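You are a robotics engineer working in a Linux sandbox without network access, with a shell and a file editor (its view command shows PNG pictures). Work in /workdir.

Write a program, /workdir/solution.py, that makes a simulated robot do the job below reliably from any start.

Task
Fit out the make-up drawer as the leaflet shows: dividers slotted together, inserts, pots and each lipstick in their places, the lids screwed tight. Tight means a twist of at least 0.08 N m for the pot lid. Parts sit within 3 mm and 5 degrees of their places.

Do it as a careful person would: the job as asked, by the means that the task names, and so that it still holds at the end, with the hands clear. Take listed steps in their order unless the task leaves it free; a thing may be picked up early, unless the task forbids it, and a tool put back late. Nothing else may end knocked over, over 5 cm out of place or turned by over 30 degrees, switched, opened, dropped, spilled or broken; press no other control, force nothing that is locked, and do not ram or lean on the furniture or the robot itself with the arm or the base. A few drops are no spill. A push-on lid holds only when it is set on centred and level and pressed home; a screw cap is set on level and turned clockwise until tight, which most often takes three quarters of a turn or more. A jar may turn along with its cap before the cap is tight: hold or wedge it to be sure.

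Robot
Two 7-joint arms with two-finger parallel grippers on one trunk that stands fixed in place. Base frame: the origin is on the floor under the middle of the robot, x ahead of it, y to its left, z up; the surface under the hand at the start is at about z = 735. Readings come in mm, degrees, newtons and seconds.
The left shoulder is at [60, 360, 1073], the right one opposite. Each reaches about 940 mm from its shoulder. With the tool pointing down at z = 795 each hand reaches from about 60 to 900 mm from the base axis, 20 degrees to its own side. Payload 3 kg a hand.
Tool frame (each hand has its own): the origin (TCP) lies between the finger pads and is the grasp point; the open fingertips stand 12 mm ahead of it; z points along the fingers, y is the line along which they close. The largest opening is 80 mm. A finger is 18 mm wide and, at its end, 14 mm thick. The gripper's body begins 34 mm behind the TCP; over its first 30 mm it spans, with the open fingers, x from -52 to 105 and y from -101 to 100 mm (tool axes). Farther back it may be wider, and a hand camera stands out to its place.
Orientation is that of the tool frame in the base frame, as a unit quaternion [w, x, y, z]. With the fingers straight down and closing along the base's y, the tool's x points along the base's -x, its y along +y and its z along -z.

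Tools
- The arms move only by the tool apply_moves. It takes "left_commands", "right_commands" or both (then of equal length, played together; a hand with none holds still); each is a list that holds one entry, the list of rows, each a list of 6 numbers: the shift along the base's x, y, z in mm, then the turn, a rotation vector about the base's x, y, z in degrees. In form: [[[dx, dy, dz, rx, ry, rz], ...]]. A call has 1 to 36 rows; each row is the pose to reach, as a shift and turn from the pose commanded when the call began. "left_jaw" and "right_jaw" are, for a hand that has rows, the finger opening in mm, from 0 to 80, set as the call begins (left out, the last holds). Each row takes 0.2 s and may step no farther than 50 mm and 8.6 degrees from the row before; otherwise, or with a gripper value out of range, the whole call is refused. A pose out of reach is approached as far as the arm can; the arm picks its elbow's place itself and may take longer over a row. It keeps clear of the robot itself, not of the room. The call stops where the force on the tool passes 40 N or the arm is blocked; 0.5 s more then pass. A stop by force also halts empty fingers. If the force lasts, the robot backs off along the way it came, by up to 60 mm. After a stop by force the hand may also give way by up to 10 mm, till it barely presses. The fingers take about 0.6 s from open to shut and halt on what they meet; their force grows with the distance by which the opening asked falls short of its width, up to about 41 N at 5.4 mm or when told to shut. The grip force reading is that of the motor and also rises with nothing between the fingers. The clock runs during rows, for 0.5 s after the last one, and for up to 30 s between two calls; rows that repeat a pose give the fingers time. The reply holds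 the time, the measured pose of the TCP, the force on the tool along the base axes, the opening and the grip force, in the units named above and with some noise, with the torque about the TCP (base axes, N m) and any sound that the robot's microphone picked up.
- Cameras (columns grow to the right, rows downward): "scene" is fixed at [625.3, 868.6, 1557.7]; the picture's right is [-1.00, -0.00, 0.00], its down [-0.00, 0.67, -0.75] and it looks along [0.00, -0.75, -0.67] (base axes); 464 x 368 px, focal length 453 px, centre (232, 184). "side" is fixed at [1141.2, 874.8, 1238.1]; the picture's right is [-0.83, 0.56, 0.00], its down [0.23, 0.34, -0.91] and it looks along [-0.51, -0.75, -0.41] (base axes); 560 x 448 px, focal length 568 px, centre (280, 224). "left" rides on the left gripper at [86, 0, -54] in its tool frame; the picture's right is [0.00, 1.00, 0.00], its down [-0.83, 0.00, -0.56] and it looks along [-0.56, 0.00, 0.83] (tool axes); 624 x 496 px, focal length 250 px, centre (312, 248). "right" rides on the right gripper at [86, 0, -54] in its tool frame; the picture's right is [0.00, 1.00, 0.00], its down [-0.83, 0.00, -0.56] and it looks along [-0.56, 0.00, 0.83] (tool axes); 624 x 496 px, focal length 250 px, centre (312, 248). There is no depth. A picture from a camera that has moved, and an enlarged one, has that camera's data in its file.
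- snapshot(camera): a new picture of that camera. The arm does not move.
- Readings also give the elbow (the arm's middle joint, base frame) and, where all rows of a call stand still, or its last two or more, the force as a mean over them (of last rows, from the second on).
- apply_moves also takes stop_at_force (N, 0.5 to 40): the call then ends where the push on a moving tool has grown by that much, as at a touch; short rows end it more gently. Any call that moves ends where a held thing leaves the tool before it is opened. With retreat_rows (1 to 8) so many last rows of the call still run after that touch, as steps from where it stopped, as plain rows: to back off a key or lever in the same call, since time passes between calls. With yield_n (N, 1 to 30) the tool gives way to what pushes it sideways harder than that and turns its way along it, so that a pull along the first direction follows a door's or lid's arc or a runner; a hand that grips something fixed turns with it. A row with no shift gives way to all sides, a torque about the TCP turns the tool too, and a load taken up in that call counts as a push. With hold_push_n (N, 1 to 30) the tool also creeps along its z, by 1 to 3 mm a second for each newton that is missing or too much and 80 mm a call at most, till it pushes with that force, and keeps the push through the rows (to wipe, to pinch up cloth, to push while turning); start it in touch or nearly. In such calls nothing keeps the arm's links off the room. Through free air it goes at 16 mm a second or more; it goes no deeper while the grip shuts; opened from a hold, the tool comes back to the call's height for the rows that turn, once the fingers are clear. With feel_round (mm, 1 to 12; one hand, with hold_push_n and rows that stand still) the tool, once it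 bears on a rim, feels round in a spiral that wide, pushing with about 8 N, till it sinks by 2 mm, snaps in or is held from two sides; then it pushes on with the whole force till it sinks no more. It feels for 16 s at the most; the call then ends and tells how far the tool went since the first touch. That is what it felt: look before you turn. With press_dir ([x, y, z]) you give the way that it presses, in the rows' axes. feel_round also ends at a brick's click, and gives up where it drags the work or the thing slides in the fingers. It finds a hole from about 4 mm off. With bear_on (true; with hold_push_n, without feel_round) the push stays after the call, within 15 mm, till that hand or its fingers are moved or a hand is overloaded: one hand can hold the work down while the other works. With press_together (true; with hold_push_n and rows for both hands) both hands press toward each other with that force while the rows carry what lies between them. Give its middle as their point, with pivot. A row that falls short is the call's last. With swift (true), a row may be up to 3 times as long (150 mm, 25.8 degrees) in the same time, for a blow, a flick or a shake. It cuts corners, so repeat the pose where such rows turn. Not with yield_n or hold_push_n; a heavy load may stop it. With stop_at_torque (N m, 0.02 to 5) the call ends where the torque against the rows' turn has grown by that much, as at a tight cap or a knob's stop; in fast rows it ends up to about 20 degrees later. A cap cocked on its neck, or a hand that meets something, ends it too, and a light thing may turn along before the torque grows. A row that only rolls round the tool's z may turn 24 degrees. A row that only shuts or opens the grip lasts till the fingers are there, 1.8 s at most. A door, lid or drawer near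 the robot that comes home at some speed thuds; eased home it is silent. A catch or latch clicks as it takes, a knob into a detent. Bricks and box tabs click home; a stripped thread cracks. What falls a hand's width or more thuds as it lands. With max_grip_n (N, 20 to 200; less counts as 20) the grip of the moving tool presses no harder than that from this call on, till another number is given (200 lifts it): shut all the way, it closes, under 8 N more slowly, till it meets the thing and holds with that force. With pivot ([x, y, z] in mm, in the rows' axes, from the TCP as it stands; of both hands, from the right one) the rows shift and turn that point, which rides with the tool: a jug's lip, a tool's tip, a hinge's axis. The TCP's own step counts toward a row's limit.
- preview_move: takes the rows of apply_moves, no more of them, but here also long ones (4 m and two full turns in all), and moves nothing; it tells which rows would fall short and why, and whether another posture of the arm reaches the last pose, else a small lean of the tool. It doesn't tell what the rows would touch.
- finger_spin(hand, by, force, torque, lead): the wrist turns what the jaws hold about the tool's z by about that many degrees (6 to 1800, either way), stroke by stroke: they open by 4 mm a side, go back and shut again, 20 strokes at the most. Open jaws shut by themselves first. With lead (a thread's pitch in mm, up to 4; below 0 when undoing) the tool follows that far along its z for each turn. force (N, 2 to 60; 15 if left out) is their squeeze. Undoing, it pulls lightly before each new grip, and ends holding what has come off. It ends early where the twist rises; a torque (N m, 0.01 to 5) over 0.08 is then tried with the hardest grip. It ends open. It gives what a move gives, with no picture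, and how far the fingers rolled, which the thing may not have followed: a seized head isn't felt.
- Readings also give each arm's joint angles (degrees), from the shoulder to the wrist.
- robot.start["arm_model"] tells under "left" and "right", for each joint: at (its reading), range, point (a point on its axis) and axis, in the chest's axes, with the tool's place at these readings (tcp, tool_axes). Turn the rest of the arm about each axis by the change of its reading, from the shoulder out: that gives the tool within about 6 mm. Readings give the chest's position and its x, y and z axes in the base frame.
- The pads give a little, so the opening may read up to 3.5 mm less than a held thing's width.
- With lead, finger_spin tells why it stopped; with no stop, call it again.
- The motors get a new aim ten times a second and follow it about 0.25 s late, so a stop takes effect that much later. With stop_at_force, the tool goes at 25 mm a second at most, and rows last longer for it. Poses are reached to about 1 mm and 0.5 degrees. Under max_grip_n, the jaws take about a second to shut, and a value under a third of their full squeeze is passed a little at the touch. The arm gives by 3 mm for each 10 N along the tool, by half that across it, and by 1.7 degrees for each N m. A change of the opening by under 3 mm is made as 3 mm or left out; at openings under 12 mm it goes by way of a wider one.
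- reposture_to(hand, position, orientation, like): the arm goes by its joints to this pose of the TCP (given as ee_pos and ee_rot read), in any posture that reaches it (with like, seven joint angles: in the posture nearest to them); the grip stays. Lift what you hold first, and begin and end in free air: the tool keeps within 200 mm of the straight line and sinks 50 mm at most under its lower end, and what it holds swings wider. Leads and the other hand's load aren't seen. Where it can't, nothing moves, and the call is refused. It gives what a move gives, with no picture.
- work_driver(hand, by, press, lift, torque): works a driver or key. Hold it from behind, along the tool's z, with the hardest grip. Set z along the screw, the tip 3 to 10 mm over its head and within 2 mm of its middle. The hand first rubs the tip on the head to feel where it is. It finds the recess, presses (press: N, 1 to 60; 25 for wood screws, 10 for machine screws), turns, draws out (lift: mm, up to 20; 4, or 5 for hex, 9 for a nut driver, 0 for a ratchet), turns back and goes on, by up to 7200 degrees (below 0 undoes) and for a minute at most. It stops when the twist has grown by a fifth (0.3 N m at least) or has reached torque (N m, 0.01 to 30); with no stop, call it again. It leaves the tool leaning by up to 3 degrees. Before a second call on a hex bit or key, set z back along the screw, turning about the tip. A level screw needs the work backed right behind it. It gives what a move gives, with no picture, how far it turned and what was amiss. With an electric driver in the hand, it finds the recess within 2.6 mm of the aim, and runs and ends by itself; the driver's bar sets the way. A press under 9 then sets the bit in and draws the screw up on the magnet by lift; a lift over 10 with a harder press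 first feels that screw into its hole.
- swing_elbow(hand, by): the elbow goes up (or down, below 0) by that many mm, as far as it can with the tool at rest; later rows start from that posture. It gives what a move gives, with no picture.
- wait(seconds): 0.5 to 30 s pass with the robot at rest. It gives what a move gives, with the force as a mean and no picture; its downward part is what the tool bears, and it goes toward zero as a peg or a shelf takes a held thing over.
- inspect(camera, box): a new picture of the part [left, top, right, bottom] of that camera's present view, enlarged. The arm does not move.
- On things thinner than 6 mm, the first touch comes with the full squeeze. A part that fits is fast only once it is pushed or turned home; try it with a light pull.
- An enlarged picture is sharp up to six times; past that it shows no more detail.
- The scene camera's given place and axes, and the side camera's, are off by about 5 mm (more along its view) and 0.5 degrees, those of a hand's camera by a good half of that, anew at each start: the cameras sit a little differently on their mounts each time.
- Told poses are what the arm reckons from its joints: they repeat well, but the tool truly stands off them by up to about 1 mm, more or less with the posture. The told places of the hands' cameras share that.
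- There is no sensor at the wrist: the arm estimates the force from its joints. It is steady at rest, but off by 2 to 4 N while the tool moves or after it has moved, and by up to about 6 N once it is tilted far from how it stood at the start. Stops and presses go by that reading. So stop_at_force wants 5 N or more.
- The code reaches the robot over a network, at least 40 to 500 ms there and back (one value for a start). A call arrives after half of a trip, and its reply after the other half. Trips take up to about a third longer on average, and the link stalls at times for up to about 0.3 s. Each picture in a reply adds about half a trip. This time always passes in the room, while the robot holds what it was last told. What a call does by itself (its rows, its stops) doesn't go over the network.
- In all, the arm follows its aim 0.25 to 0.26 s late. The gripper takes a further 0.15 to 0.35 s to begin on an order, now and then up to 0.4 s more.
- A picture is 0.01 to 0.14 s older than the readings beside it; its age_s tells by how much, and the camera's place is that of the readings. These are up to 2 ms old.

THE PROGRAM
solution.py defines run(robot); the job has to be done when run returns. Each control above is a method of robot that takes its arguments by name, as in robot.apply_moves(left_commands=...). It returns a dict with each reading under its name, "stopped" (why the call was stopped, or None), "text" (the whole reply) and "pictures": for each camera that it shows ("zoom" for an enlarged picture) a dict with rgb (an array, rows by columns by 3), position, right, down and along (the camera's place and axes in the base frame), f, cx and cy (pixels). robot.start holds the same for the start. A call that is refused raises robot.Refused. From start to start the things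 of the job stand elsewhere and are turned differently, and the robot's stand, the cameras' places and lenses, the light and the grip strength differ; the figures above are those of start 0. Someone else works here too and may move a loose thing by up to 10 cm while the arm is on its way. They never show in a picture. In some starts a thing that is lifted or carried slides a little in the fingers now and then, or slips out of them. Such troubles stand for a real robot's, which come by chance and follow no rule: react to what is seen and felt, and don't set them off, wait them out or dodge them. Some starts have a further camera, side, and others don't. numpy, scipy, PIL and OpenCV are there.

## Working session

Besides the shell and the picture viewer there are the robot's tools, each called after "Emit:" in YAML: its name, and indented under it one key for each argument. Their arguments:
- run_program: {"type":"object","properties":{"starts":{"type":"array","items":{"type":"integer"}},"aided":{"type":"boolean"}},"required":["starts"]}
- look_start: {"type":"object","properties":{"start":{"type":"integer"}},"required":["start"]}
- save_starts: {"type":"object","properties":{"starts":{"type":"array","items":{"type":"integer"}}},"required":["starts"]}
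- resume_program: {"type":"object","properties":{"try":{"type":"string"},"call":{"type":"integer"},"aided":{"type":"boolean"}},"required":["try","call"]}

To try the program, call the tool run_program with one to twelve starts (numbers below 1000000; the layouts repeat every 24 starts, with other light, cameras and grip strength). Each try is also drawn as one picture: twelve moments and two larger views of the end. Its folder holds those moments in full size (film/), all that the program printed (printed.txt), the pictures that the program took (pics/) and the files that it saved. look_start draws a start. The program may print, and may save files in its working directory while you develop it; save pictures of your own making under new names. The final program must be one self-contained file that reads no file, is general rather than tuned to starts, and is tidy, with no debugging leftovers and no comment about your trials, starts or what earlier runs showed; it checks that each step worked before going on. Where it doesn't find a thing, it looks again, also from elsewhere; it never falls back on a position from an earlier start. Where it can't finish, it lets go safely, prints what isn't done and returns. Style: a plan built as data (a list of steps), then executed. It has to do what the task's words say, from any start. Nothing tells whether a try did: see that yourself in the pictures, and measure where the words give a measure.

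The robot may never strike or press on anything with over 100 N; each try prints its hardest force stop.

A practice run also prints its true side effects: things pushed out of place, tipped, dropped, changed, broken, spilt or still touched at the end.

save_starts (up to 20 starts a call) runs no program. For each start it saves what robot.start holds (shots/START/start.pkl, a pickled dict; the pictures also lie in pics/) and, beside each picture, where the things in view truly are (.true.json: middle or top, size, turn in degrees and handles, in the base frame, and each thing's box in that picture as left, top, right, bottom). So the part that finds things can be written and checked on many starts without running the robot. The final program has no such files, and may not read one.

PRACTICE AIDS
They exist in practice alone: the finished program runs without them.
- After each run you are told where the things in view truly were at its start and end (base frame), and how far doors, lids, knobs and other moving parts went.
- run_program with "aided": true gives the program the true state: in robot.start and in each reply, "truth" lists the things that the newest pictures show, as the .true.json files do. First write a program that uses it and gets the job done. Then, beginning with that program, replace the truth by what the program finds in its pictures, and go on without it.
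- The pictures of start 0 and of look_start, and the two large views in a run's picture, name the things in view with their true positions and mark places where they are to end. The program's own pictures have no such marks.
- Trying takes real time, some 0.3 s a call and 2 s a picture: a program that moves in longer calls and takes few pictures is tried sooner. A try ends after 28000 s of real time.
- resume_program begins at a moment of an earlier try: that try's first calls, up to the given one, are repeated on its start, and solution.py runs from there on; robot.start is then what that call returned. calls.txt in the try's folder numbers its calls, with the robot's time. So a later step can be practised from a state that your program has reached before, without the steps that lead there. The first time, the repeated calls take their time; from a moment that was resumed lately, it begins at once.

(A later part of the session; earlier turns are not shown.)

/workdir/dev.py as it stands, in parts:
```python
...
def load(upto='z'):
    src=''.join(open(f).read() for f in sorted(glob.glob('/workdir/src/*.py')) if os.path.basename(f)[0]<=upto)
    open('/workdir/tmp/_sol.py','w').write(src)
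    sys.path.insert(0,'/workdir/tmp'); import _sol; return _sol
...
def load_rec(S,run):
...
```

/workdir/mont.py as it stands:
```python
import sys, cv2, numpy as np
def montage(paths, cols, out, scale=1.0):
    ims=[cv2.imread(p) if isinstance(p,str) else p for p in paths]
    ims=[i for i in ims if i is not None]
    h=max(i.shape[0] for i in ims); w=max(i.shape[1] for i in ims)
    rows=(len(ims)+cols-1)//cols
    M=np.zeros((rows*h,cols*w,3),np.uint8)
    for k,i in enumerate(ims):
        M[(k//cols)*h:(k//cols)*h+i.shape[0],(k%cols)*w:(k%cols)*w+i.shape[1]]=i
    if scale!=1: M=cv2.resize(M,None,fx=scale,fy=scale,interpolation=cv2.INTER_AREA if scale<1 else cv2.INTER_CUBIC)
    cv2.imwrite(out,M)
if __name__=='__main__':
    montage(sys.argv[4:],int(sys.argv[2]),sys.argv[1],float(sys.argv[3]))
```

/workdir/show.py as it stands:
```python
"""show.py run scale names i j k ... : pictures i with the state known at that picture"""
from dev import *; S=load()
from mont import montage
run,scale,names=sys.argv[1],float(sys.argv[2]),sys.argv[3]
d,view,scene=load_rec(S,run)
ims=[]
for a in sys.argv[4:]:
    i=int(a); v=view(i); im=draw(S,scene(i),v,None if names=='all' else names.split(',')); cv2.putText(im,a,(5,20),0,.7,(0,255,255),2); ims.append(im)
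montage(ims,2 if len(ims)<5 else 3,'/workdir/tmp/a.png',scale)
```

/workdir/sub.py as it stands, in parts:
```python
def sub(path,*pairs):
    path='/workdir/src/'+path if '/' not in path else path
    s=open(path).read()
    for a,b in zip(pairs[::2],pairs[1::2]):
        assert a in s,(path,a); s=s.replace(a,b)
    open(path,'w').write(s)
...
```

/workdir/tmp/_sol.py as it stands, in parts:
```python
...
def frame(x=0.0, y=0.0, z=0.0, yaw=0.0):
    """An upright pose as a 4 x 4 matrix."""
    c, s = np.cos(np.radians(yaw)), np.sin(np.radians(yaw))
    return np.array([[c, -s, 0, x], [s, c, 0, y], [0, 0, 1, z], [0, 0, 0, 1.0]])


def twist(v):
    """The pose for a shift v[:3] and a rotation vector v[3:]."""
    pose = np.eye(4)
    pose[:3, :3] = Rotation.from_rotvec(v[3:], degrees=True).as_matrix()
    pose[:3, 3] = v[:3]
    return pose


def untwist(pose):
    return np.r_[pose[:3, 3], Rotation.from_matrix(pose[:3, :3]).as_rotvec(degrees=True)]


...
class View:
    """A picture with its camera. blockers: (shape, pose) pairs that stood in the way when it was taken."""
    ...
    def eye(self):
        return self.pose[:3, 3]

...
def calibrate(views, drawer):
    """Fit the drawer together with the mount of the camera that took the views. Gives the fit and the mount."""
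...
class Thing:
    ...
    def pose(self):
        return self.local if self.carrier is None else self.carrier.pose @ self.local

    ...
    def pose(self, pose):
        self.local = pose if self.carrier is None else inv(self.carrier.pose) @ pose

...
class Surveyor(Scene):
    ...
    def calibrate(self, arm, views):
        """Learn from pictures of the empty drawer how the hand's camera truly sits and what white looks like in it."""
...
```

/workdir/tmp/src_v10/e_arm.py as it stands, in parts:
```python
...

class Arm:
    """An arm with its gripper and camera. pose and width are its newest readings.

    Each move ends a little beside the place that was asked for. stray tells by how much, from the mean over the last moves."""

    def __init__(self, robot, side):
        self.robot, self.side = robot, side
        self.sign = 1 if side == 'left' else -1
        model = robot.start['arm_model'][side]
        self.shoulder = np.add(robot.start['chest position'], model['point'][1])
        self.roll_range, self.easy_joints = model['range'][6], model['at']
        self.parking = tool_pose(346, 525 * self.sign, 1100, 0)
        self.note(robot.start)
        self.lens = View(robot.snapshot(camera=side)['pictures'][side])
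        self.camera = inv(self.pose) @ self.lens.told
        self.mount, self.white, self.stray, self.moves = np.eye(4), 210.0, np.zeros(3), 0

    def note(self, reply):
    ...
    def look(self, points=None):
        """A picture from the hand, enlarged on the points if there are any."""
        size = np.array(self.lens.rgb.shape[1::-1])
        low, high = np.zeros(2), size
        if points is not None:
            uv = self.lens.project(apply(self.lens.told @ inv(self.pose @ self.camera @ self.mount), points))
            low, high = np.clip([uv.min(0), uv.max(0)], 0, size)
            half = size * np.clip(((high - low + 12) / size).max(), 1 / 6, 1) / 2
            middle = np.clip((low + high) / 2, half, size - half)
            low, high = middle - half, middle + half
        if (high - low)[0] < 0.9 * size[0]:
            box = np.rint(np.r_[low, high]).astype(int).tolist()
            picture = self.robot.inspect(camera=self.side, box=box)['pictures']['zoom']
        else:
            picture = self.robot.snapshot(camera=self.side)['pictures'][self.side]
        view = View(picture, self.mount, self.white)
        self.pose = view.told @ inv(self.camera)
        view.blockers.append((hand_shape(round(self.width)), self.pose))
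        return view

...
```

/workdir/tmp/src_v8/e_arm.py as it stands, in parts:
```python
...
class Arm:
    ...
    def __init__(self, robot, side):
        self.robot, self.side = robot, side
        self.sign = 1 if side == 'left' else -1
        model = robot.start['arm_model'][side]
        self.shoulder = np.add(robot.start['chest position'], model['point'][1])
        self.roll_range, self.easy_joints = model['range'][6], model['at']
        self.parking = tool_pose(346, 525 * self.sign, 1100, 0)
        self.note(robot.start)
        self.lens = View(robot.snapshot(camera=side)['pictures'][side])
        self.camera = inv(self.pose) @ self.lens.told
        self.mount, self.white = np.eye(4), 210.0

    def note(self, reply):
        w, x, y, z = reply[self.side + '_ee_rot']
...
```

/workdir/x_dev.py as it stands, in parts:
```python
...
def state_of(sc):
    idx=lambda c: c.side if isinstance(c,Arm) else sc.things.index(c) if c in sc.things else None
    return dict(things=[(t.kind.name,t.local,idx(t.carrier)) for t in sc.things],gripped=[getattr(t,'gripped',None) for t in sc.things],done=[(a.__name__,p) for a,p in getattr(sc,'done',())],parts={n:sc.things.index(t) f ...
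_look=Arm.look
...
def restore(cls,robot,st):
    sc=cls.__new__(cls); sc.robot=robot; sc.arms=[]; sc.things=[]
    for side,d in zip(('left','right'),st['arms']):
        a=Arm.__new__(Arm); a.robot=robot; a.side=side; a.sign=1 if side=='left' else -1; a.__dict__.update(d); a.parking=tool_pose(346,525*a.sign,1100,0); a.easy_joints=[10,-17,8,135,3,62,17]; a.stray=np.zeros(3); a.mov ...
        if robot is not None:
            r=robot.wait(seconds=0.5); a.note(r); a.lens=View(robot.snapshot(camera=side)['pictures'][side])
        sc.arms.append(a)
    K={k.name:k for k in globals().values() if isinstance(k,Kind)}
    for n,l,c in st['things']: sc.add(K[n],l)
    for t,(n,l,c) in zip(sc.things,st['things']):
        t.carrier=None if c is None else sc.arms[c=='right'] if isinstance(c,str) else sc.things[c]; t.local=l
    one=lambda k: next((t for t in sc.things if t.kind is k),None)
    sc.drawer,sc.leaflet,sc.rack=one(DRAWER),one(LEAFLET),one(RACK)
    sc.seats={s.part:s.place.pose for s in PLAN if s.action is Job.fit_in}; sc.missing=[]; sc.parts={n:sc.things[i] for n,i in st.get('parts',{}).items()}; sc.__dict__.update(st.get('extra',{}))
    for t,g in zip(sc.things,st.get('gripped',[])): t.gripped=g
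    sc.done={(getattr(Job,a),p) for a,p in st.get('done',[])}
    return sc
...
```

Emit:
run_program:
  starts: [50,46]

```text
start 50: the program ran to its end; ended at 88 s after 62 calls; force stops 0; side effects: none; picture: runs/061_start50/film.png
truly, at the start (base frame, mm): make-up drawer middle [559.0, -492.0, 769.0], turned -176.0 degrees; long divider middle [901.0, -555.0, 759.0], turned -100.0 degrees; long divider middle [867.0, -549.0, 759.0], turned -100.0 degrees; short divider middle [832.0, -543.0, 759.0], turned -100.0 degrees; short divider middle [798.0, -536.0, 759.0], turned -100.0 degrees; short divider middle [763.0, -530.0, 759.0], turned -100.0 degrees; lipstick stand middle [324.0, -757.0, 755.0], turned 103.0 degrees; ring pad middle [329.0, -494.0, 755.0], turned 82.0 degrees; pin caddy middle [345.0, -379.0, 754.0], turned -167.0 degrees; red lipstick middle [486.0, -302.0, 760.0], turned -73.0 degrees; orange lipstick middle [564.0, -292.0, 760.0], turned 84.0 degrees; black lipstick middle [344.0, -616.0, 760.0], turned 115.0 degrees; blue lipstick middle [204.0, -254.0, 760.0], turned -83.0 degrees; square pot middle [255.0, -318.0, 753.0], turned 122.0 degrees; square pot middle [264.0, -411.0, 753.0], turned 174.0 degrees; square pot middle [236.0, -486.0, 753.0], turned 179.0 degrees
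truly, at the end (base frame, mm): make-up drawer middle [559.0, -492.0, 769.0], turned -176.0 degrees; long divider middle [901.0, -555.0, 759.0], turned -100.0 degrees; long divider middle [867.0, -549.0, 759.0], turned -100.0 degrees; short divider middle [832.0, -543.0, 759.0], turned -100.0 degrees; short divider middle [798.0, -536.0, 759.0], turned -100.0 degrees; short divider middle [763.0, -530.0, 759.0], turned -100.0 degrees; lipstick stand middle [324.0, -757.0, 755.0], turned 103.0 degrees; ring pad middle [329.0, -494.0, 755.0], turned 82.0 degrees; pin caddy middle [345.0, -379.0, 754.0], turned -167.0 degrees; red lipstick middle [486.0, -302.0, 760.0], turned -73.0 degrees; orange lipstick middle [564.0, -292.0, 760.0], turned 84.0 degrees; black lipstick middle [344.0, -616.0, 760.0], turned 115.0 degrees; blue lipstick middle [204.0, -254.0, 760.0], turned -83.0 degrees; square pot middle [255.0, -318.0, 753.0], turned 122.0 degrees; square pot middle [264.0, -411.0, 753.0], turned 174.0 degrees; square pot middle [236.0, -486.0, 753.0], turned 179.0 degrees
left start [ 656.   -7. 1034.] 0 tool [ 85.81  -0.3  -53.93 -26.81 -26.86  87.09] base [ 0.19 -0.3  -0.07]
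right start [ 401. -533. 1045.] 0 tool [ 87.1   -1.5  -53.5  -26.83 -26.82  87.11] base [-1.1 -1.5 -0.5]
['stopped', 'text', 'taken', 'pictures'] taken
left parked [ 345.  525. 1100.] 0 tool [ 85.5   -0.1  -54.   -26.73 -26.81  87.11] base [ 0.5 -0.1  0. ]
right parked [ 346. -525. 1100.] 0 tool [ 87.2   -1.8  -53.6  -26.82 -26.81  87.11] base [-1.2 -1.8 -0.4]
left  [ 500.  300. 1050.] 0 tool [ 85.5   -0.2  -54.1  -26.72 -26.79  87.09] base [ 0.5 -0.2  0.1]
left  [ 501.  300. 1050.] -90 tool [ 85.88   0.6  -53.98 -26.78 -26.79  87.1 ] base [ 0.6  -0.12 -0.02]
left  [ 500.  300. 1050.] 90 tool [ 86.47  -0.57 -54.07 -26.85 -26.83  87.11] base [ 0.57 -0.47  0.07]
left  [ 750.  301. 1050.] 0 tool [ 85.81  -0.24 -53.83 -26.8  -26.88  87.13] base [ 0.19 -0.24 -0.17]
left  [ 600.    0. 1050.] 0 tool [ 85.61  -0.14 -53.73 -26.84 -26.84  87.14] base [ 0.39 -0.14 -0.27]
left  [600.  -1. 930.] 0 tool [ 85.48  -0.1  -54.14 -26.7  -26.84  87.13] base [ 0.51 -0.1   0.15]
left  [400. 500. 999.] 0 tool [ 85.6   -0.29 -54.2  -26.79 -26.75  87.02] base [ 0.4 -0.3  0.2]
right  [ 500. -300. 1050.] 0 tool [ 87.2   -1.9  -53.8  -26.82 -26.81  87.1 ] base [-1.2 -1.9 -0.2]
right  [ 500. -300. 1050.] -270 tool [ 87.67   1.02 -53.57 -26.78 -26.81  87.09] base [-1.02 -1.68 -0.42]
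right  [ 500. -300. 1050.] -90 tool [ 84.63  -0.99 -53.62 -26.83 -26.84  87.07] base [-0.99 -1.38 -0.38]
right  [ 750. -300. 1050.] 0 tool [ 86.9   -1.56 -53.61 -26.74 -26.82  87.06] base [-0.9  -1.56 -0.4 ]
right  [ 600.   -0. 1050.] 0 tool [ 87.    -1.49 -53.51 -26.7  -26.86  87.14] base [-1.   -1.48 -0.5 ]
right  [600.   0. 930.] 0 tool [ 87.12  -1.73 -53.51 -26.89 -26.81  87.2 ] base [-1.11 -1.75 -0.47]
right  [ 400. -500. 1000.] 0 tool [ 87.1   -1.78 -53.5  -26.81 -26.78  87.09] base [-1.1  -1.78 -0.5 ]
left end [ 346.  525. 1100.] 0 tool [ 85.78  -0.21 -54.04 -26.76 -26.71  87.12] base [ 0.22 -0.21  0.04]
right end [ 346. -525. 1100.] 0 tool [ 87.1   -1.86 -53.41 -26.82 -26.76  87.07] base [-1.1  -1.86 -0.6 ]

start 46: the program ran to its end; ended at 92 s after 62 calls; force stops 0; side effects: none; picture: runs/061_start46/film.png
truly, at the start (base frame, mm): make-up drawer middle [671.0, 132.0, 769.0], turned -135.0 degrees; long divider middle [941.0, 325.0, 759.0], turned -53.0 degrees; long divider middle [913.0, 304.0, 759.0], turned -53.0 degrees; short divider middle [885.0, 283.0, 759.0], turned -53.0 degrees; short divider middle [857.0, 261.0, 759.0], turned -53.0 degrees; short divider middle [829.0, 240.0, 759.0], turned -53.0 degrees; lipstick stand middle [603.0, -127.0, 755.0], turned 35.0 degrees; ring pad middle [529.0, -17.0, 755.0], turned -148.0 degrees; pin caddy middle [438.0, 64.0, 754.0], turned -117.0 degrees; red lipstick middle [311.0, 74.0, 760.0], turned -132.0 degrees; orange lipstick middle [670.0, 407.0, 760.0], turned 36.0 degrees; black lipstick middle [386.0, 154.0, 760.0], turned 35.0 degrees; blue lipstick middle [459.0, 154.0, 760.0], turned 57.0 degrees; square pot middle [328.0, 8.0, 753.0], turned -128.0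 degrees; square pot middle [413.0, -28.0, 753.0], turned -139.0 degrees; square pot middle [449.0, -118.0, 753.0], turned -125.0 degrees
truly, at the end (base frame, mm): make-up drawer middle [671.0, 132.0, 769.0], turned -135.0 degrees; long divider middle [941.0, 325.0, 759.0], turned -53.0 degrees; long divider middle [913.0, 304.0, 759.0], turned -53.0 degrees; short divider middle [885.0, 283.0, 759.0], turned -53.0 degrees; short divider middle [857.0, 261.0, 759.0], turned -53.0 degrees; short divider middle [829.0, 240.0, 759.0], turned -53.0 degrees; lipstick stand middle [603.0, -127.0, 755.0], turned 35.0 degrees; ring pad middle [529.0, -17.0, 755.0], turned -148.0 degrees; pin caddy middle [438.0, 64.0, 754.0], turned -117.0 degrees; red lipstick middle [311.0, 74.0, 760.0], turned -132.0 degrees; orange lipstick middle [670.0, 407.0, 760.0], turned 36.0 degrees; black lipstick middle [386.0, 154.0, 760.0], turned 35.0 degrees; blue lipstick middle [459.0, 154.0, 760.0], turned 57.0 degrees; square pot middle [328.0, 8.0, 753.0], turned -128.0 degrees; square pot middle [413.0, -28.0, 753.0], turned -139.0 degrees; square pot middle [449.0, -118.0, 753.0], turned -125.0 degrees
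left start [ 433.  299. 1048.] 0 tool [ 86.6   -0.5  -54.   -26.8  -26.94  87.05] base [-0.6 -0.5  0. ]
right start [ 641. -155. 1008.] 0 tool [ 88.     0.52 -53.9  -26.85 -26.99  86.97] base [-2.    0.53 -0.1 ]
['stopped', 'text', 'taken', 'pictures'] taken
left parked [ 346.  525. 1099.] 0 tool [ 86.3   -0.3  -54.4  -26.8  -26.93  87.06] base [-0.3 -0.3  0.4]
right parked [ 346. -525. 1100.] 0 tool [ 87.6    0.62 -53.5  -26.85 -26.97  87.  ] base [-1.6   0.63 -0.5 ]
left  [ 500.  300. 1051.] 0 tool [ 86.2   -0.4  -54.   -26.8  -26.94  87.08] base [-0.2 -0.4  0. ]
left  [ 500.  300. 1050.] -90 tool [ 85.88   0.07 -54.18 -26.9  -26.75  87.07] base [ 0.07 -0.12  0.18]
left  [ 500.  300. 1050.] 90 tool [ 86.6    0.16 -53.99 -26.58 -26.9   87.13] base [-0.16 -0.6  -0.01]
left  [ 750.  300. 1050.] 0 tool [ 86.63  -0.64 -53.81 -26.88 -27.04  87.07] base [-0.63 -0.65 -0.19]
left  [ 600.    0. 1050.] 0 tool [ 86.18  -0.19 -54.25 -26.76 -26.95  87.07] base [-0.18 -0.19  0.24]
left  [600.  -0. 930.] 0 tool [ 85.98  -0.39 -54.15 -26.79 -26.95  87.07] base [ 0.02 -0.39  0.14]
left  [ 400.  500. 1000.] 0 tool [ 86.42  -0.43 -54.25 -26.84 -27.    87.  ] base [-0.42 -0.42  0.26]
right  [ 500. -300. 1050.] 0 tool [ 87.6    0.52 -53.4  -26.86 -26.99  86.98] base [-1.6   0.53 -0.6 ]
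right  [ 500. -300. 1050.] -270 tool [ 85.64   1.48 -53.36 -26.68 -26.83  87.1 ] base [-1.49  0.35 -0.64]
right  [ 500. -300. 1050.] -90 tool [ 86.86  -1.51 -53.55 -26.88 -26.7   87.07] base [-1.51  0.85 -0.46]
right  [ 750. -300. 1050.] 0 tool [ 87.59   0.56 -53.75 -26.76 -26.96  86.97] base [-1.59  0.56 -0.26]
right  [ 600.    0. 1050.] 0 tool [ 87.62   0.64 -53.38 -26.83 -26.95  87.05] base [-1.63  0.63 -0.62]
right  [600.   0. 930.] 0 tool [ 87.29   0.45 -53.65 -26.78 -26.99  87.06] base [-1.29  0.44 -0.36]
right  [ 400. -500. 1000.] 0 tool [ 87.62   0.65 -53.35 -26.84 -27.03  87.02] base [-1.62  0.66 -0.64]
left end [ 346.  526. 1100.] 0 tool [ 86.31  -0.36 -54.33 -26.85 -27.01  87.07] base [-0.31 -0.36  0.33]
right end [ 346. -525. 1100.] 0 tool [ 87.79   0.52 -53.65 -26.84 -26.91  87.1 ] base [-1.78  0.52 -0.36]
```

```bash
cd /workdir; cat dev.py | head -50; cat > t50.py <<'EOF'
from dev import *; S=load()
import pickle,glob,sys
np.set_printoptions(precision=2,suppress=True,linewidth=200)
from multiprocessing import Pool
def one(r):
    d,view,scene=load_rec(S,r); sc=scene('s1'); n=[i for i,x in enumerate(d['rec']) if x['call']<d['marks']['s1'][0]-2]
    out=[]
    for a in sc.arms:
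        vs=[view(i) for i in n if d['rec'][i]['side']==a.side]
        if len(vs)<5: return None
        f,m=S.calibrate(vs,sc.drawer.pose)
        c=a.camera[:3,3]; out.append((f.pose[:2,3],np.array([86-c[0],c[1]])))
    return r,out
runs=[r[5:] for r in sorted(glob.glob('runs/05[69]_start*')+glob.glob('runs/047_start*'))]
X=[]
for res in Pool(4).map(one,runs):
    if res:
        r,((pl,dl),(pr,dr))=res; print(r,'drawer R-L',pr-pl,'delta R-L',dr-dl,'dl',dl); X.append(np.r_[pr-pl,dr-dl])
X=np.array(X); print('as told',X[:,:2].std(0),'delta removed',(X[:,:2]-X[:,2:]).std(0))
print(S.untwist(S.frame(86,0,-54)@S.twist([0,0,0,0,-34,0])@S.frame(yaw=90)))
EOF
nproc; time python3 t50.py
```

```text
import glob,sys,pickle,os
def load(upto='z'):
    src=''.join(open(f).read() for f in sorted(glob.glob('/workdir/src/*.py')) if os.path.basename(f)[0]<=upto)
    open('/workdir/tmp/_sol.py','w').write(src)
    sys.path.insert(0,'/workdir/tmp'); import _sol; return _sol
import numpy as np, cv2
np.set_printoptions(precision=2,suppress=True,linewidth=200)
def overlay(S,view,items,others=()):
    im=np.ascontiguousarray(view.rgb[...,::-1]).copy()
    for shape,pose in items:
        pr=S.Probe(view,shape,pose,1.0,others)
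        if not pr.count: continue
        m,ok=pr.peaks(1.0)
        for uv,mm,o,sc in zip(pr.uv,m,ok,pr.scale):
            cv2.circle(im,tuple((uv*16).round().astype(int)),12,(0,255,0) if o and abs(mm/sc)<np.hypot(.45,.5/sc) else (0,0,255),-1,cv2.LINE_AA,4)
    return im
def load_views(S,path):
    out=[]
    for d in pickle.load(open(path,'rb')):
        T=d['told']; v=S.View(dict(rgb=d['rgb'],position=T[:3,3],right=T[:3,0],down=T[:3,1],along=T[:3,2],f=d['f'],cx=d['centre'][0]+.5,cy=d['centre'][1]+.5)); v.blockers=[(S.hand_shape(d['width']),d['tool'])]
        v.side=d['side']; out.append(v)
    return out
def calib(S,V,s,quiet=True):
    D=S.spot_drawer(S.View(pickle.load(open(f'/workdir/shots/{s%24}/start.pkl','rb'))['pictures']['scene'])).pose
    D=S.levelled(D,735)
    for side in ('left','right'):
        W=[v for v in V if v.side==side]
        if not W: continue
        f,m=S.calibrate(W,D)
        if not quiet: print(s,side,len(W),f.pose[:3,3],round(S.yaw_of(f.pose),2),round(f.score,2),S.untwist(m))
        D=f.pose; w=S.white_of(W,D)
        for v in W: v.white=w
    return D
def mkview(S,d):
    T=d['told']; v=S.View(dict(rgb=d['rgb'],position=T[:3,3],right=T[:3,0],down=T[:3,1],along=T[:3,2],f=d['f'],cx=d['centre'][0]+.5,cy=d['centre'][1]+.5),None,d['white'])
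    v.pose=d['pose']; v.blockers=[(S.hand_shape(d['width']),d['tool'])]; v.tool=d['tool']; return v
def load_survey(S,path):
    d=pickle.load(open(path,'rb')); return [mkview(S,x) for x in d['views']],d['drawer'],d['leaflet']
def load_rec(S,run):
    ns=S.__dict__
    if 'restore' not in ns:
        cwd=os.getcwd(); os.chdir('/workdir/tmp'); exec(open('/workdir/x_dev.py').read(),ns); os.chdir(cwd)
        ns['log']=lambda *a: print(*[np.round(x,2) if isinstance(x,(np.ndarray,float)) else x for x in a])
    d=pickle.load(open(f'/workdir/runs/{run}/rec.pkl','rb'))
    def view(i):
        r=dict(d['rec'][i]); r['rgb']=cv2.imdecode(r['jpg'],1); v=mkview(S,r); v.side=r['side']; return v
    def scene(i):
        st=d['rec'][i]['state'] if isinstance(i,int) else d['marks'][i][1]
        return S.restore(getattr(S,'Job',S.Handler),None,st)
    return d,view,scene
2
047_start21 drawer R-L [-1.54  1.31] delta R-L [-1.2  0.5] dl [-0.6 -0.2]
047_start22 drawer R-L [-0.39 -2.74] delta R-L [ 1.   -1.87] dl [0.1  0.57]
047_start23 drawer R-L [-1.08 -0.45] delta R-L [-0.7 -0.6] dl [-0.3  0. ]
047_start24 drawer R-L [ 0.84 -0.77] delta R-L [ 0.41 -1.53] dl [0.19 0.33]
047_start28 drawer R-L [-0.25  2.02] delta R-L [0.   1.53] dl [-0.8 -0.2]
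047_start29 drawer R-L [1.87 0.31] delta R-L [0.5  0.98] dl [-0.6   0.21]
047_start33 drawer R-L [1.09 0.64] delta R-L [1.2  1.03] dl [-0.81  0.4 ]
047_start34 drawer R-L [ 1.22 -1.76] delta R-L [ 0.6  -1.37] dl [0.  0.2]
056_start21 drawer R-L [-1.54  1.1 ] delta R-L [-1.2  0.5] dl [-0.6 -0.2]
056_start37 drawer R-L [-0.63 -0.07] delta R-L [-0.99 -0.2 ] dl [-0.41 -0.1 ]
056_start39 drawer R-L [-0.57  0.3 ] delta R-L [-0.4  1.5] dl [-0.5 -0.4]
056_start40 drawer R-L [ 0.29 -0.85] delta R-L [ 0.7  -1.63] dl [-0.1   0.53]
056_start41 drawer R-L [1.34 0.84] delta R-L [1.2 1.4] dl [-0.7  0. ]
056_start42 drawer R-L [-0.59 -2.13] delta R-L [-0.4 -1.1] dl [ 0.1 -0.2]
056_start43 drawer R-L [-0.89 -3.32] delta R-L [-0.9 -1.6] dl [0.1 0. ]
056_start44 drawer R-L [-1.82  0.26] delta R-L [-1.21  0.39] dl [-0.19 -0.59]
059_start45 drawer R-L [-0.57  1.7 ] delta R-L [-0.89  1.32] dl [-0.71 -0.2 ]
059_start46 drawer R-L [-0.84  0.32] delta R-L [-1.3   1.12] dl [-0.7 -0.3]
059_start47 drawer R-L [-0.8   1.05] delta R-L [-0.5   1.23] dl [-0.4  -0.23]
059_start48 drawer R-L [ 0.59 -0.93] delta R-L [ 1.   -0.63] dl [-0.3  0.2]
059_start49 drawer R-L [-1.46 -0.14] delta R-L [-1.21 -0.7 ] dl [ 0.1 -0.1]
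059_start50 drawer R-L [ 1.39 -0.9 ] delta R-L [-1.29 -1.2 ] dl [ 0.19 -0.3 ]
059_start51 drawer R-L [0.91 0.77] delta R-L [1.21 1.13] dl [-0.71  0.47]
059_start52 drawer R-L [2.54 0.66] delta R-L [1.91 1.  ] dl [-0.91  0.3 ]
as told [1.18 1.33] delta removed [0.76 0.67]
[ 86.     0.   -54.   -26.63 -26.63  87.11]
real	0m27.285s
user	0m52.287s
sys	0m0.942s
```

```bash
cd /workdir; cat sub.py; cat > tmp/p60.py <<'EOF'
from sub import *
sub('e_arm.py','''class Arm:
    """An arm with its gripper and camera. pose and width are its newest readings.

    Each move ends a little beside the place that was asked for. stray tells by how much, from the mean over the last moves."""
''','''class Arm:
    """An arm with its gripper and camera. pose and width are its newest readings.

    Each move ends a little beside the place that was asked for. stray tells by how much, from the mean over the last moves.
    The places that come with the pictures lie a little beside those that the readings give. bias tells by how much."""

    camera = twist([86, 0, -54, 0, -34.25, 0]) @ frame(yaw=90)
''','''        self.camera = inv(self.pose) @ self.lens.told
        self.mount, self.white, self.stray, self.moves = np.eye(4), 210.0, np.zeros(3), 0
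''','''        self.mount, self.white = np.eye(4), 210.0
        self.stray, self.moves, self.bias, self.looks = np.zeros(3), 0, np.zeros(3), 0
''','''        view = View(picture, self.mount, self.white)
''','''        self.looks += 1
        self.bias += (picture['position'] - (self.pose @ self.camera)[:3, 3] - self.bias) / self.looks
        view = View({**picture, 'position': picture['position'] - self.bias}, self.mount, self.white)
''')
EOF
PYTHONPATH=. python3 tmp/p60.py
python3 - <<'EOF'
s=open('/workdir/x_dev.py').read()
s=s.replace("camera=a.camera,","camera=a.camera,bias=a.bias.copy(),looks=a.looks,").replace("a.__dict__.update(d);","a.bias=np.zeros(3); a.looks=0; a.__dict__.update(d); a.bias=a.bias.copy(); del a.__dict__['camera'];")
open('/workdir/x_dev.py','w').write(s)
EOF
python3 - <<'EOF'
import sys; sys.path.insert(0,'/workdir')
from dev import *; S=load()
import pickle,glob
print(S.untwist(S.Arm.camera)); print(np.mean([S.untwist(a['camera']) for r in sorted(glob.glob('/workdir/runs/05[69]_start*')) for a in pickle.load(open(r+'/rec.pkl','rb'))['marks']['s1'][1]['arms']],0))
EOF
awk -F'[][/]' '$2>=985 && $2<=1100' runs/059_start47/log.txt | cut -c1-200
```

```text
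def sub(path,*pairs):
    path='/workdir/src/'+path if '/' not in path else path
    s=open(path).read()
    for a,b in zip(pairs[::2],pairs[1::2]):
        assert a in s,(path,a); s=s.replace(a,b)
    open(path,'w').write(s)
def swap(path,start,end,new):
    """replace from marker start up to (not including) marker end (None: to the end)"""
    path='/workdir/src/'+path; s=open(path).read(); i=s.index(start); j=len(s) if end is None else s.index(end,i+1)
    open(path,'w').write(s[:i]+new+s[j:])
[ 86.     0.   -54.   -26.83 -26.83  87.07]
[ 86.49   0.01 -53.87 -26.8  -26.83  87.07]
[986/313] load  [-0.22 -0.02  0.15 -0.06  0.04 -0.01] 0.99 0.67 93 38.1
[986/313] host pot [ 3.68  1.76  0.04 -0.   -0.02 -1.72] 0.66 88
[986/313] miss [ 1.68 -3.73  0.41 -0.11 -0.16  1.61] [ 0.12  0.48 -0.06] 4
[989/315] load  [-0.23 -0.06  0.16 -0.04  0.04 -0.03] 1. 0.66 94 38.1
[989/315] host pot [-2.47 -1.54 -0.13 -0.01  0.02  0.78] 0.8 65
[989/315] miss [-1.8   3.01  0.15  0.41 -0.05 -0.85] [0.55 0.77 0.  ] 5
[992/317] load  [-0.26 -0.02  0.16 -0.06 -0.01 -0.01] 0.99 0.66 93 38.1
[992/317] host pot [-1.15 -3.76 -0.08 -0.    0.01 -0.  ] 0.83 23
[993/318] host sought [ 0.43  0.19  0.   -0.   -0.   -0.02] 0.85 481
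[994/318] miss [-0.46  2.34 -0.02 -0.07 -0.1  -0.38] [0.22 0.61 0.03] 2
[997/320] load  [-0.22 -0.02  0.15 -0.05  0.03 -0.01] 1. 0.67 93 38.1
[997/320] host pot [-1.62 -3.37 -0.02  0.    0.01 -0.43] 0.79 24
[998/321] host sought [-0.28 -0.33 -0.    0.    0.    0.  ] 0.84 487
[999/321] miss [ 0.32  0.6  -0.03 -0.05 -0.13 -0.39] [ 0.48  0.54 -0.11] 4
[1000/321] down 5.87 [ 0.69  0.79  5.87 -0.05 -0.13 -0.39] [ 2.2 -1.2  0.5]
[1000/321] RETRY
[1003/323] load SLID [-0.14 -0.01  0.13 -0.07  0.05  0.01] 0.99 0.66 [-0.17 -0.01  0.15 -0.07  0.07  0.01] 0.99 0.66 92 38.1
[1003/323] host pot [-1.11  2.24 -0.06  0.01  0.    0.28] 0.68 50
[1003/323] miss [ 1.89  0.53  3.03 -0.08 -0.18 -0.59] [-0.4   0.    0.05] 2
[1006/325] load  [-0.09 -0.03  0.04 -0.01 -0.01 -0.02] 0.99 0.67 93 38.1
[1006/325] host pot [-2.   -3.86 -0.05  0.    0.01 -0.2 ] 0.76 25
[1007/326] host sought [ 0.02  0.24  0.    0.   -0.    0.  ] 0.88 477
[1008/326] miss [-0.29  1.86  0.03 -0.03 -0.16 -0.67] [0. 0. 0.] 1
[1011/328] load  [-0.14  0.03  0.05 -0.05 -0.04  0.02] 0.99 0.66 94 38.1
[1011/328] host pot [-3.13 -3.88 -0.08  0.    0.    0.  ] 0.58 24
[1012/329] host sought [-0.09 -0.28 -0.   -0.    0.   -0.01] 0.86 470
[1013/329] miss [ 0.79 -0.55 -0.35 -0.02 -0.11 -0.62] [0.37 0.39 0.03] 3
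[1014/329] down 5.73 [ 0.52  0.75  5.73 -0.03 -0.43 -0.62] [ 2.4 -0.2  0. ]
[1014/329] RETRY
[1017/331] load SLID [-0.07 -0.    0.12  0.05  0.1  -0.01] 0.99 0.69 [-0.1  -0.    0.14  0.05  0.12 -0.01] 0.99 0.69 91 38.1
[1017/331] host pot [ 2.8  -3.7  -0.11 -0.01 -0.01  0.58] 0.62 99
[1017/331] miss [-3.91 -4.41  3.07 -0.22 -0.14 -0.74] [-0.45  0.1   0.05] 2
[1020/333] load  [-0.03  0.02 -0.    0.02 -0.06  0.01] 0.99 0.67 93 38.1
[1020/333] host pot [-2.68 -3.96 -0.08 -0.    0.01 -0.  ] 0.74 23
[1021/334] host sought [ 0.07 -0.02  0.    0.    0.   -0.01] 0.91 491
[1022/334] miss [ 0.38  0.61  0.31  0.15  0.57 -0.19] [0.39 0.52 0.  ] 4
[1023/334] down 6.21 [ 0.78  0.76  6.21 -0.02  0.41 -0.31] [ 1.7 -1.6  1. ]
[1023/334] RETRY
[1024/334] TROUBLE front right lid the lid did not go in
[1030/336] load  [ 0.11 -0.03 -0.07  0.03 -0.01 -0.02] 0.98 0.65 112 38.1
[1034/338] load  [-0.  0.  0. -0.  0. -0.] 0. 0. 0 37.8
[1040/340] load SLID [-2.09 -0.09  0.14  0.04 -0.97 -0.05] 0.77 0.52 [-0.03 -0.06 -1.95  0.03  0.83 -0.04] 1. 0.65 114 37.8
[1044/342] load  [ 0. -0. -0.  0.  0. -0.] 0. 0. 0 37.8
[1050/344] load  [-0.03 -0.01 -0.    0.01 -0.14 -0.01] 1. 0.64 114 37.8
[1054/346] load  [-0.  0.  0. -0. -0.  0.] 0. 0. 0 37.8
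[1059/346] LET GO lid [690.94 457.57   0.94]
[1060/346] #### STEP 29 front right lid fit_in cpu 214 MB 355 1506
[1063/347] host drawer [ 0.13  0.43 -0.15  0.06 -0.09 -0.06] 0.79 1404
[1072/350]   watch []
[1072/350] sought lid 0.94 218 tilt 0 lean 0 [-1.04 -1.46  7.3 ] in drawer [-250.91 -223.06    8.08] in rack [-153.31  -38.54    6.7 ]
[1073/350] way lid left cost 0.94 at [-5.   0.  14.8] pitch 0 stretch [566, 511] 49. 48 0.
[1076/351] relook lid [-0.02 -0.07  0.   -0.   -0.    0.  ] 0.99 72
[1077/352]   watch []
[1079/353] relook lid [-0.21 -0.18  0.   -0.    0.    0.  ] 0.99 72
[1081/353] grip lid [-1.02 -0.39 -0.6   0.07  0.25  0.01]
[1087/354] host drawer [ 0.17 -0.45  0.34 -0.14 -0.07  0.04] 0.79 602
[1089/356] load  [-0.85 -0.15  1.04 -0.    0.36  0.13] 1. 0.63 81 38.4
[1089/356] host pot [-3.09 -1.39 -0.06 -0.   -0.   -0.63] 0.66 74
[1093/358] load  [-0.87 -0.12  1.05  0.03  0.39  0.11] 1. 0.64 104 38.4
[1093/358] host pot [-4.26 -1.14 -0.04 -0.   -0.   -0.  ] 0.83 23
[1094/359] host sought [-0.29  0.2  -0.34  0.14  0.07 -0.04] 0.88 385
[1095/359] miss [-0.22 -0.38  1.03 -0.2  -0.3  -0.07] [ 0.28 -0.05  0.07] 6
[1096/359] down 6.23 [-0.98  0.19  6.23 -0.08 -0.3  -0.07] [ 2.1 -0.3  0.9]
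[1096/359] RETRY
[1099/361] load SLID [ 0.25 -0.15  0.18 -0.13  1.66  0.12] 0.76 0.52 [-0.68 -0.11  1.03 -0.33  4.11  0.08] 0.99 0.62 105 38.1
[1099/361] host pot [-4.14 -1.05 -0.15 -0.01 -0.01  0.  ] 0.78 36
[1099/361] miss [-1.09 -3.94  3.56  0.24 -3.84 -0.05] [-0.15 -0.05  0.  ] 2
```

```bash
cd /workdir; awk -F'[][/]' '$2>=284 && $2<=345' runs/059_start52/log.txt | cut -c1-200; echo; awk -F'[][/]' '$2>=84 && $2<=185' runs/059_start51/log.txt | cut -c1-200
```

```text
[284/86]    stopped: stopped in row 4 (left hand): the held thing left the tool; the commanded pose is now the measured one
[284/86] TROUBLE ring pad something slipped out of the left hand
[288/86] LET GO ring pad [530.   -51.08  84.4 ]
[289/86] #### STEP 7 ring pad fit_in cpu 83 MB 337 463
[292/87] host drawer [-0.21  0.5   0.02 -0.09  0.01 -0.03] 0.79 1741
[302/90]   watch [('pot', 0.67, 715), ('pot', 0.83, 143), ('pot', 0.71, 621), ('pot', 0.79, 412), ('lipstick stand', 0.78, 423), ('black lipstick', 0.66, 47)]
[302/90] sought ring pad 0.68 1018 tilt 0 lean 0 [ 5.23  4.14 20.6 ] in drawer [199.5    7.94  20.63] in rack [-111.42 -448.87   20.36]
[303/90] way ring pad right cost 2.43 at [ 0.  -0.  28.3] pitch 0 stretch [492, 654] 71 65 14.
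[305/91] relook ring pad [-0.38  0.18  0.   -0.   -0.   89.79] 0.66 283
[306/92]   watch [('pot', 0.8, 133), ('pot', 0.86, 94)]
[308/93] relook ring pad [ -0.24  -0.54  -0.    -0.     0.   -89.85] 0.78 262
[309/93] TROUBLE ring pad the rows must be a list of 1 to 36 entries
[310/93] #### STEP 7 ring pad fit_in cpu 99 MB 363 504
[314/94] host drawer [-0.19 -0.11  0.03 -0.06  0.05  0.02] 0.78 1743
[315/94] way ring pad left cost 2.35 at [-0.   0.  28.3] pitch 0 stretch [547, 585] 71 65 14.
[318/95] relook ring pad [ 2.84  0.04  0.   -0.   -0.    0.04] 0.88 306
[319/96]   watch [('pot', 0.7, 211), ('pot', 0.89, 177)]
[321/97] relook ring pad [-0.36 -0.06  0.    0.   -0.    0.01] 0.93 269
[323/97] grip ring pad [ 0.27 -0.2   0.5  -0.09 -0.14 -0.05]
[330/99] load  [-0.73  0.39  0.27 -0.29 -0.07 -0.07] 0.93 0.57 484 56.7
[330/99] host drawer [ 0.22 -0.06  0.04 -0.21  0.01 -0.14] 0.9 917
[334/101] load  [-0.78  0.39  0.25 -0.23 -0.11 -0.04] 0.93 0.55 484 56.7
[334/101] host drawer [-0.04  0.05  0.09 -0.15  0.1  -0.01] 0.93 686
[334/101] miss [ 0.04  0.21  0.13  0.08 -0.16  0.03] [ 1.17 -0.21  0.19] 6
[335/101] down 0.71 [-1.23  1.71  0.72  0.09 -0.26  0.04] [-1.8  0.6  0.3]
[339/103] host drawer [-0.14 -0.26 -0.03 -0.22  0.06  0.06] 0.93 1377
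[339/103] check ring pad [-2.47  0.88  2.26 -0.09  0.34  0.  ] 0.77 508
[339/103] == mark s8
[339/103] #### STEP 8 lipstick stand fit_in cpu 107 MB 363 542
[341/103] way lipstick stand right cost 4.13 at [ 0.  -0.  30.3] pitch 0 stretch [579, 483] 71 65 0.
[341/103] relay to [481.08   9.78] 9.74 54
[343/104] relook lipstick stand [-0.49 -0.23 -0.   -0.    0.    0.52] 0.95 349
[344/105]   watch [('pot', 0.82, 95)]

[84/23] way long divider left cost 2.38 at [-45.    0.   23.3] pitch 0 stretch [659, 639] 13. 13 0.
[86/24] host rack [ 0.05 -0.55  0.37 -0.04  0.01  0.03] 0.86 1229
[86/24] relook long divider [-0.04  0.03  0.    0.   -0.    0.01] 0.89 307
[87/25]   watch []
[89/26] host rack [ 0.02 -0.1   0.35 -0.01  0.01 -0.04] 0.91 989
[89/26] relook long divider [-0.03 -0.03 -0.   -0.   -0.   -0.02] 0.9 280
[91/26] grip long divider [-0.25  1.34 -0.64 -0.18  0.26  0.22]
[93/26]    stopped: stopped in row 6 (left hand): the held thing left the tool; the commanded pose is now the measured one
[93/26] TROUBLE back long divider something slipped out of the left hand
[97/26] LET GO long divider [837.04 417.12  35.35]
[98/26] #### STEP 1 back long divider fit_in cpu 41 MB 340 190
[101/27] host drawer [ 0.06  0.01 -0.12  0.04  0.04  0.01] 0.85 868
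[110/30]   watch [('lid', 0.75, 169), ('lid', 0.87, 217)]
[110/30] sought long divider 0.89 567 tilt 0 lean 0 [-3.81  2.   24.35] in drawer [-317.6  -108.09   24.31] in rack [-3.79 35.16 24.  ]
[111/30] way long divider left cost 2.38 at [-45.    0.   23.3] pitch 0 stretch [657, 639] 13. 13 0.
[113/31] host rack [-0.07 -0.14  0.25 -0.1  -0.03  0.02] 0.83 1193
[113/31] relook long divider [-0.08  0.08  0.   -0.    0.    0.09] 0.86 284
[114/32]   watch []
[116/33] host rack [ 0.1   0.5   0.28 -0.05  0.   -0.05] 0.89 935
[116/33] relook long divider [-0.09  0.04  0.    0.    0.    0.04] 0.87 261
[118/33] grip long divider [-0.07  0.65 -0.05  0.4  -0.11  0.3 ]
[124/34] host drawer [ 0.19 -0.11  0.01 -0.17  0.   -0.03] 0.97 809
[127/34] rim 0.76 [-1.3 -0.7 -0.1]
[130/36] load  [ 0.    0.47  0.29  0.03 -0.12 -0.04] 0.87 0.56 302 3.5
[130/36] host drawer [ 0.12  0.22  0.03 -0.15  0.    0.01] 0.94 1044
[130/36] groove [ 0.   -0.02  0.   -0.    0.    0.  ] 1. 152
[130/36] miss [ 0.27  8.27  3.18  0.03 -0.08  0.18] [-0.05  0.1  -0.25] 2
[131/36] miss [-1.45  0.79  0.12 -0.02  0.39 -0.15] [0. 0. 0.] 1
[132/36] miss [ 0.21 -0.12 -0.45 -0.2  -0.03 -0.05] [-0.07 -0.07 -0.24] 2
[133/36] down 8.86 [-0.15  0.63  8.87 -0.17  0.33 -0.05] [-1.  -1.4  0.5]
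[133/36] RETRY
[134/36] TROUBLE back long divider the long divider did not go in
[139/37] host rack [-0.11  0.18  0.08 -0.14  0.07 -0.26] 0.81 999
[142/37] rim 2.94 [-0.2 -1.3  0.8]
[145/39] load  [-0.    0.05 -0.06  0.02  0.18 -0.01] 0.66 0.49 306 3.5
[145/39] host rack [ 0.04  0.3   0.29 -0.06  0.02 -0.01] 0.86 1162
[145/39] miss [-0.26  5.06  2.68 -0.12  0.18 -0.01] [ 0.05  0.1  -0.05] 2
[146/39] miss [ 0.13  0.38  0.24 -0.14  0.09 -0.08] [0.19 0.23 0.11] 3
[147/39] down -1.17 [-0.15  0.2  -1.17 -0.06  0.23 -0.08] [-1.9 -0.4  3. ]
[150/39] #### STEP 1 back long divider fit_in cpu 55 MB 376 283
[153/40] host drawer [ 1.21 -0.84 -0.06  0.05  0.06  0.  ] 0.87 874
[154/40] way long divider left cost 2.42 at [-45.    0.   23.3] pitch 0 stretch [661, 637] 13. 13 0.
[156/41] host rack [-0.14 -0.06  0.22 -0.15  0.03  0.01] 0.78 1230
[156/41] relook long divider [ 2.66 -0.04  0.    0.   -0.    0.01] 0.88 311
[157/42]   watch []
[159/43] host rack [ 0.05 -0.11  0.37 -0.14  0.01  0.02] 0.91 995
[159/43] relook long divider [-0.12  0.03  0.   -0.    0.    0.03] 0.89 282
[161/43] grip long divider [ 0.03 -0.26 -0.41 -0.09  0.22  0.09]
[167/44] host drawer [ 0.31 -0.47 -0.02 -0.16  0.01 -0.01] 0.98 812
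[170/44] rim 0.01 [-2.  -0.3 -0.5]
[173/46] load  [ 0.    0.65  0.1   0.01  0.04 -0.02] 0.9 0.59 306 3.5
[173/46] host drawer [-0.34  0.21 -0.22 -0.14  0.03  0.  ] 0.94 1048
[173/46] groove [ 0.   -0.25  0.   -0.    0.    0.05] 1. 76
[173/46] miss [ 1.4   7.67  3.14 -0.01  0.15 -0.11] [-0.3 -0.1 -0.1] 2
[174/46] miss [-0.64  0.81 -0.07 -0.    0.01 -0.07] [ 0.69 -0.04 -0.12] 3
[175/46] down 0.59 [-0.72  0.75  0.59  0.46 -0.06 -0.18] [ 0.3 -1.7  4. ]
[177/46]   short left [0.   0.   0.11] [-0.55  0.1  -3.3 ]
[181/47] host drawer [ 0.05 -0.14 -0.18 -0.04  0.04 -0.06] 0.96 786
[183/47] pressed 0.51
```

```bash
cd /workdir; python3 show.py 059_start47 0.62 "pot,lid" 307 309 310 311 312 313 314 315 316; awk -F'[][/]' '$2>=966 && $2<=986' runs/059_start47/log.txt | cut -c1-200; grep "check pot" runs/059_start47/log.txt
```

```text
[966/301] load  [-1.45 -0.16  0.57 -0.2   0.34 -0.13] 0.98 0.65 93 38.1
[966/301] host pot [ 3.97  0.17 -0.06  0.   -0.    0.12] 0.85 48
[966/301] miss [-0.11 -4.09 -0.09 -0.19 -0.04  0.26] [0.05 0.33 0.01] 2
[969/303] load  [-1.44 -0.12  0.56 -0.22  0.31 -0.1 ] 0.98 0.66 96 38.1
[969/303] host pot [ 1.49 -0.96 -0.02 -0.   -0.   -0.11] 0.58 26
[969/303] miss [-0.76 -1.26 -0.04 -0.21 -0.01  0.4 ] [0.53 0.46 0.02] 3
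[972/305] load  [-1.45 -0.11  0.57 -0.22  0.32 -0.09] 0.98 0.67 96 38.1
[972/305] host pot [ 2.81  0.36 -0.08  0.   -0.    0.43] 0.56 27
[972/305] miss [ 0.59 -1.59  0.64 -0.21 -0.   -0.02] [0. 0. 0.] 1
[975/307] load  [-1.41 -0.17  0.57 -0.17  0.35 -0.14] 0.99 0.66 94 38.1
[975/307] host pot [ 2.92  3.04 -0.09 -0.01  0.02 -0.23] 0.52 106
[976/308] host sought [-0.03  0.1   0.53 -0.05  0.08  0.  ] 0.91 503
[977/308] miss [-0.96  0.32 -0.21 -0.26 -0.09 -0.05] [0.19 0.46 0.  ] 3
[978/308] down 5.29 [ 0.34  0.65  5.29 -0.26 -0.09 -0.05] [ 2.  -1.6  1.7]
[978/308] RETRY
[981/310] load SLID [-1.43 -0.17  0.62 -0.12  0.33 -0.14] 0.99 0.66 [-1.53 -0.17  0.71 -0.13  0.47 -0.13] 0.99 0.66 92 38.1
[981/310] host pot [-0.   -1.16  0.14 -0.01  0.   -0.11] 0.53 30
[982/311] host sought [-0.1   0.14 -0.    0.    0.    0.03] 0.8 511
[983/311] miss [-1.45  0.39  2.62 -0.21 -0.2  -0.08] [0.33 0.59 0.07] 3
[986/313] load  [-0.22 -0.02  0.15 -0.06  0.04 -0.01] 0.99 0.67 93 38.1
[986/313] host pot [ 3.68  1.76  0.04 -0.   -0.02 -1.72] 0.66 88
[986/313] miss [ 1.68 -3.73  0.41 -0.11 -0.16  1.61] [ 0.12  0.48 -0.06] 4
[448/154] check pot [-0.54 -0.33 -0.35 -0.1  -0.23 -0.12] 0.97 324
[476/165] check pot [ 0.72 -0.1  -0.33 -0.09 -0.21  0.04] 0.96 258
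[505/176] check pot [ 0.11 -0.78 -0.18  0.1   0.13 -0.16] 0.95 262
[535/187] check pot [-0.38 -0.9  -0.12 -0.1   0.05  0.12] 0.97 258
```

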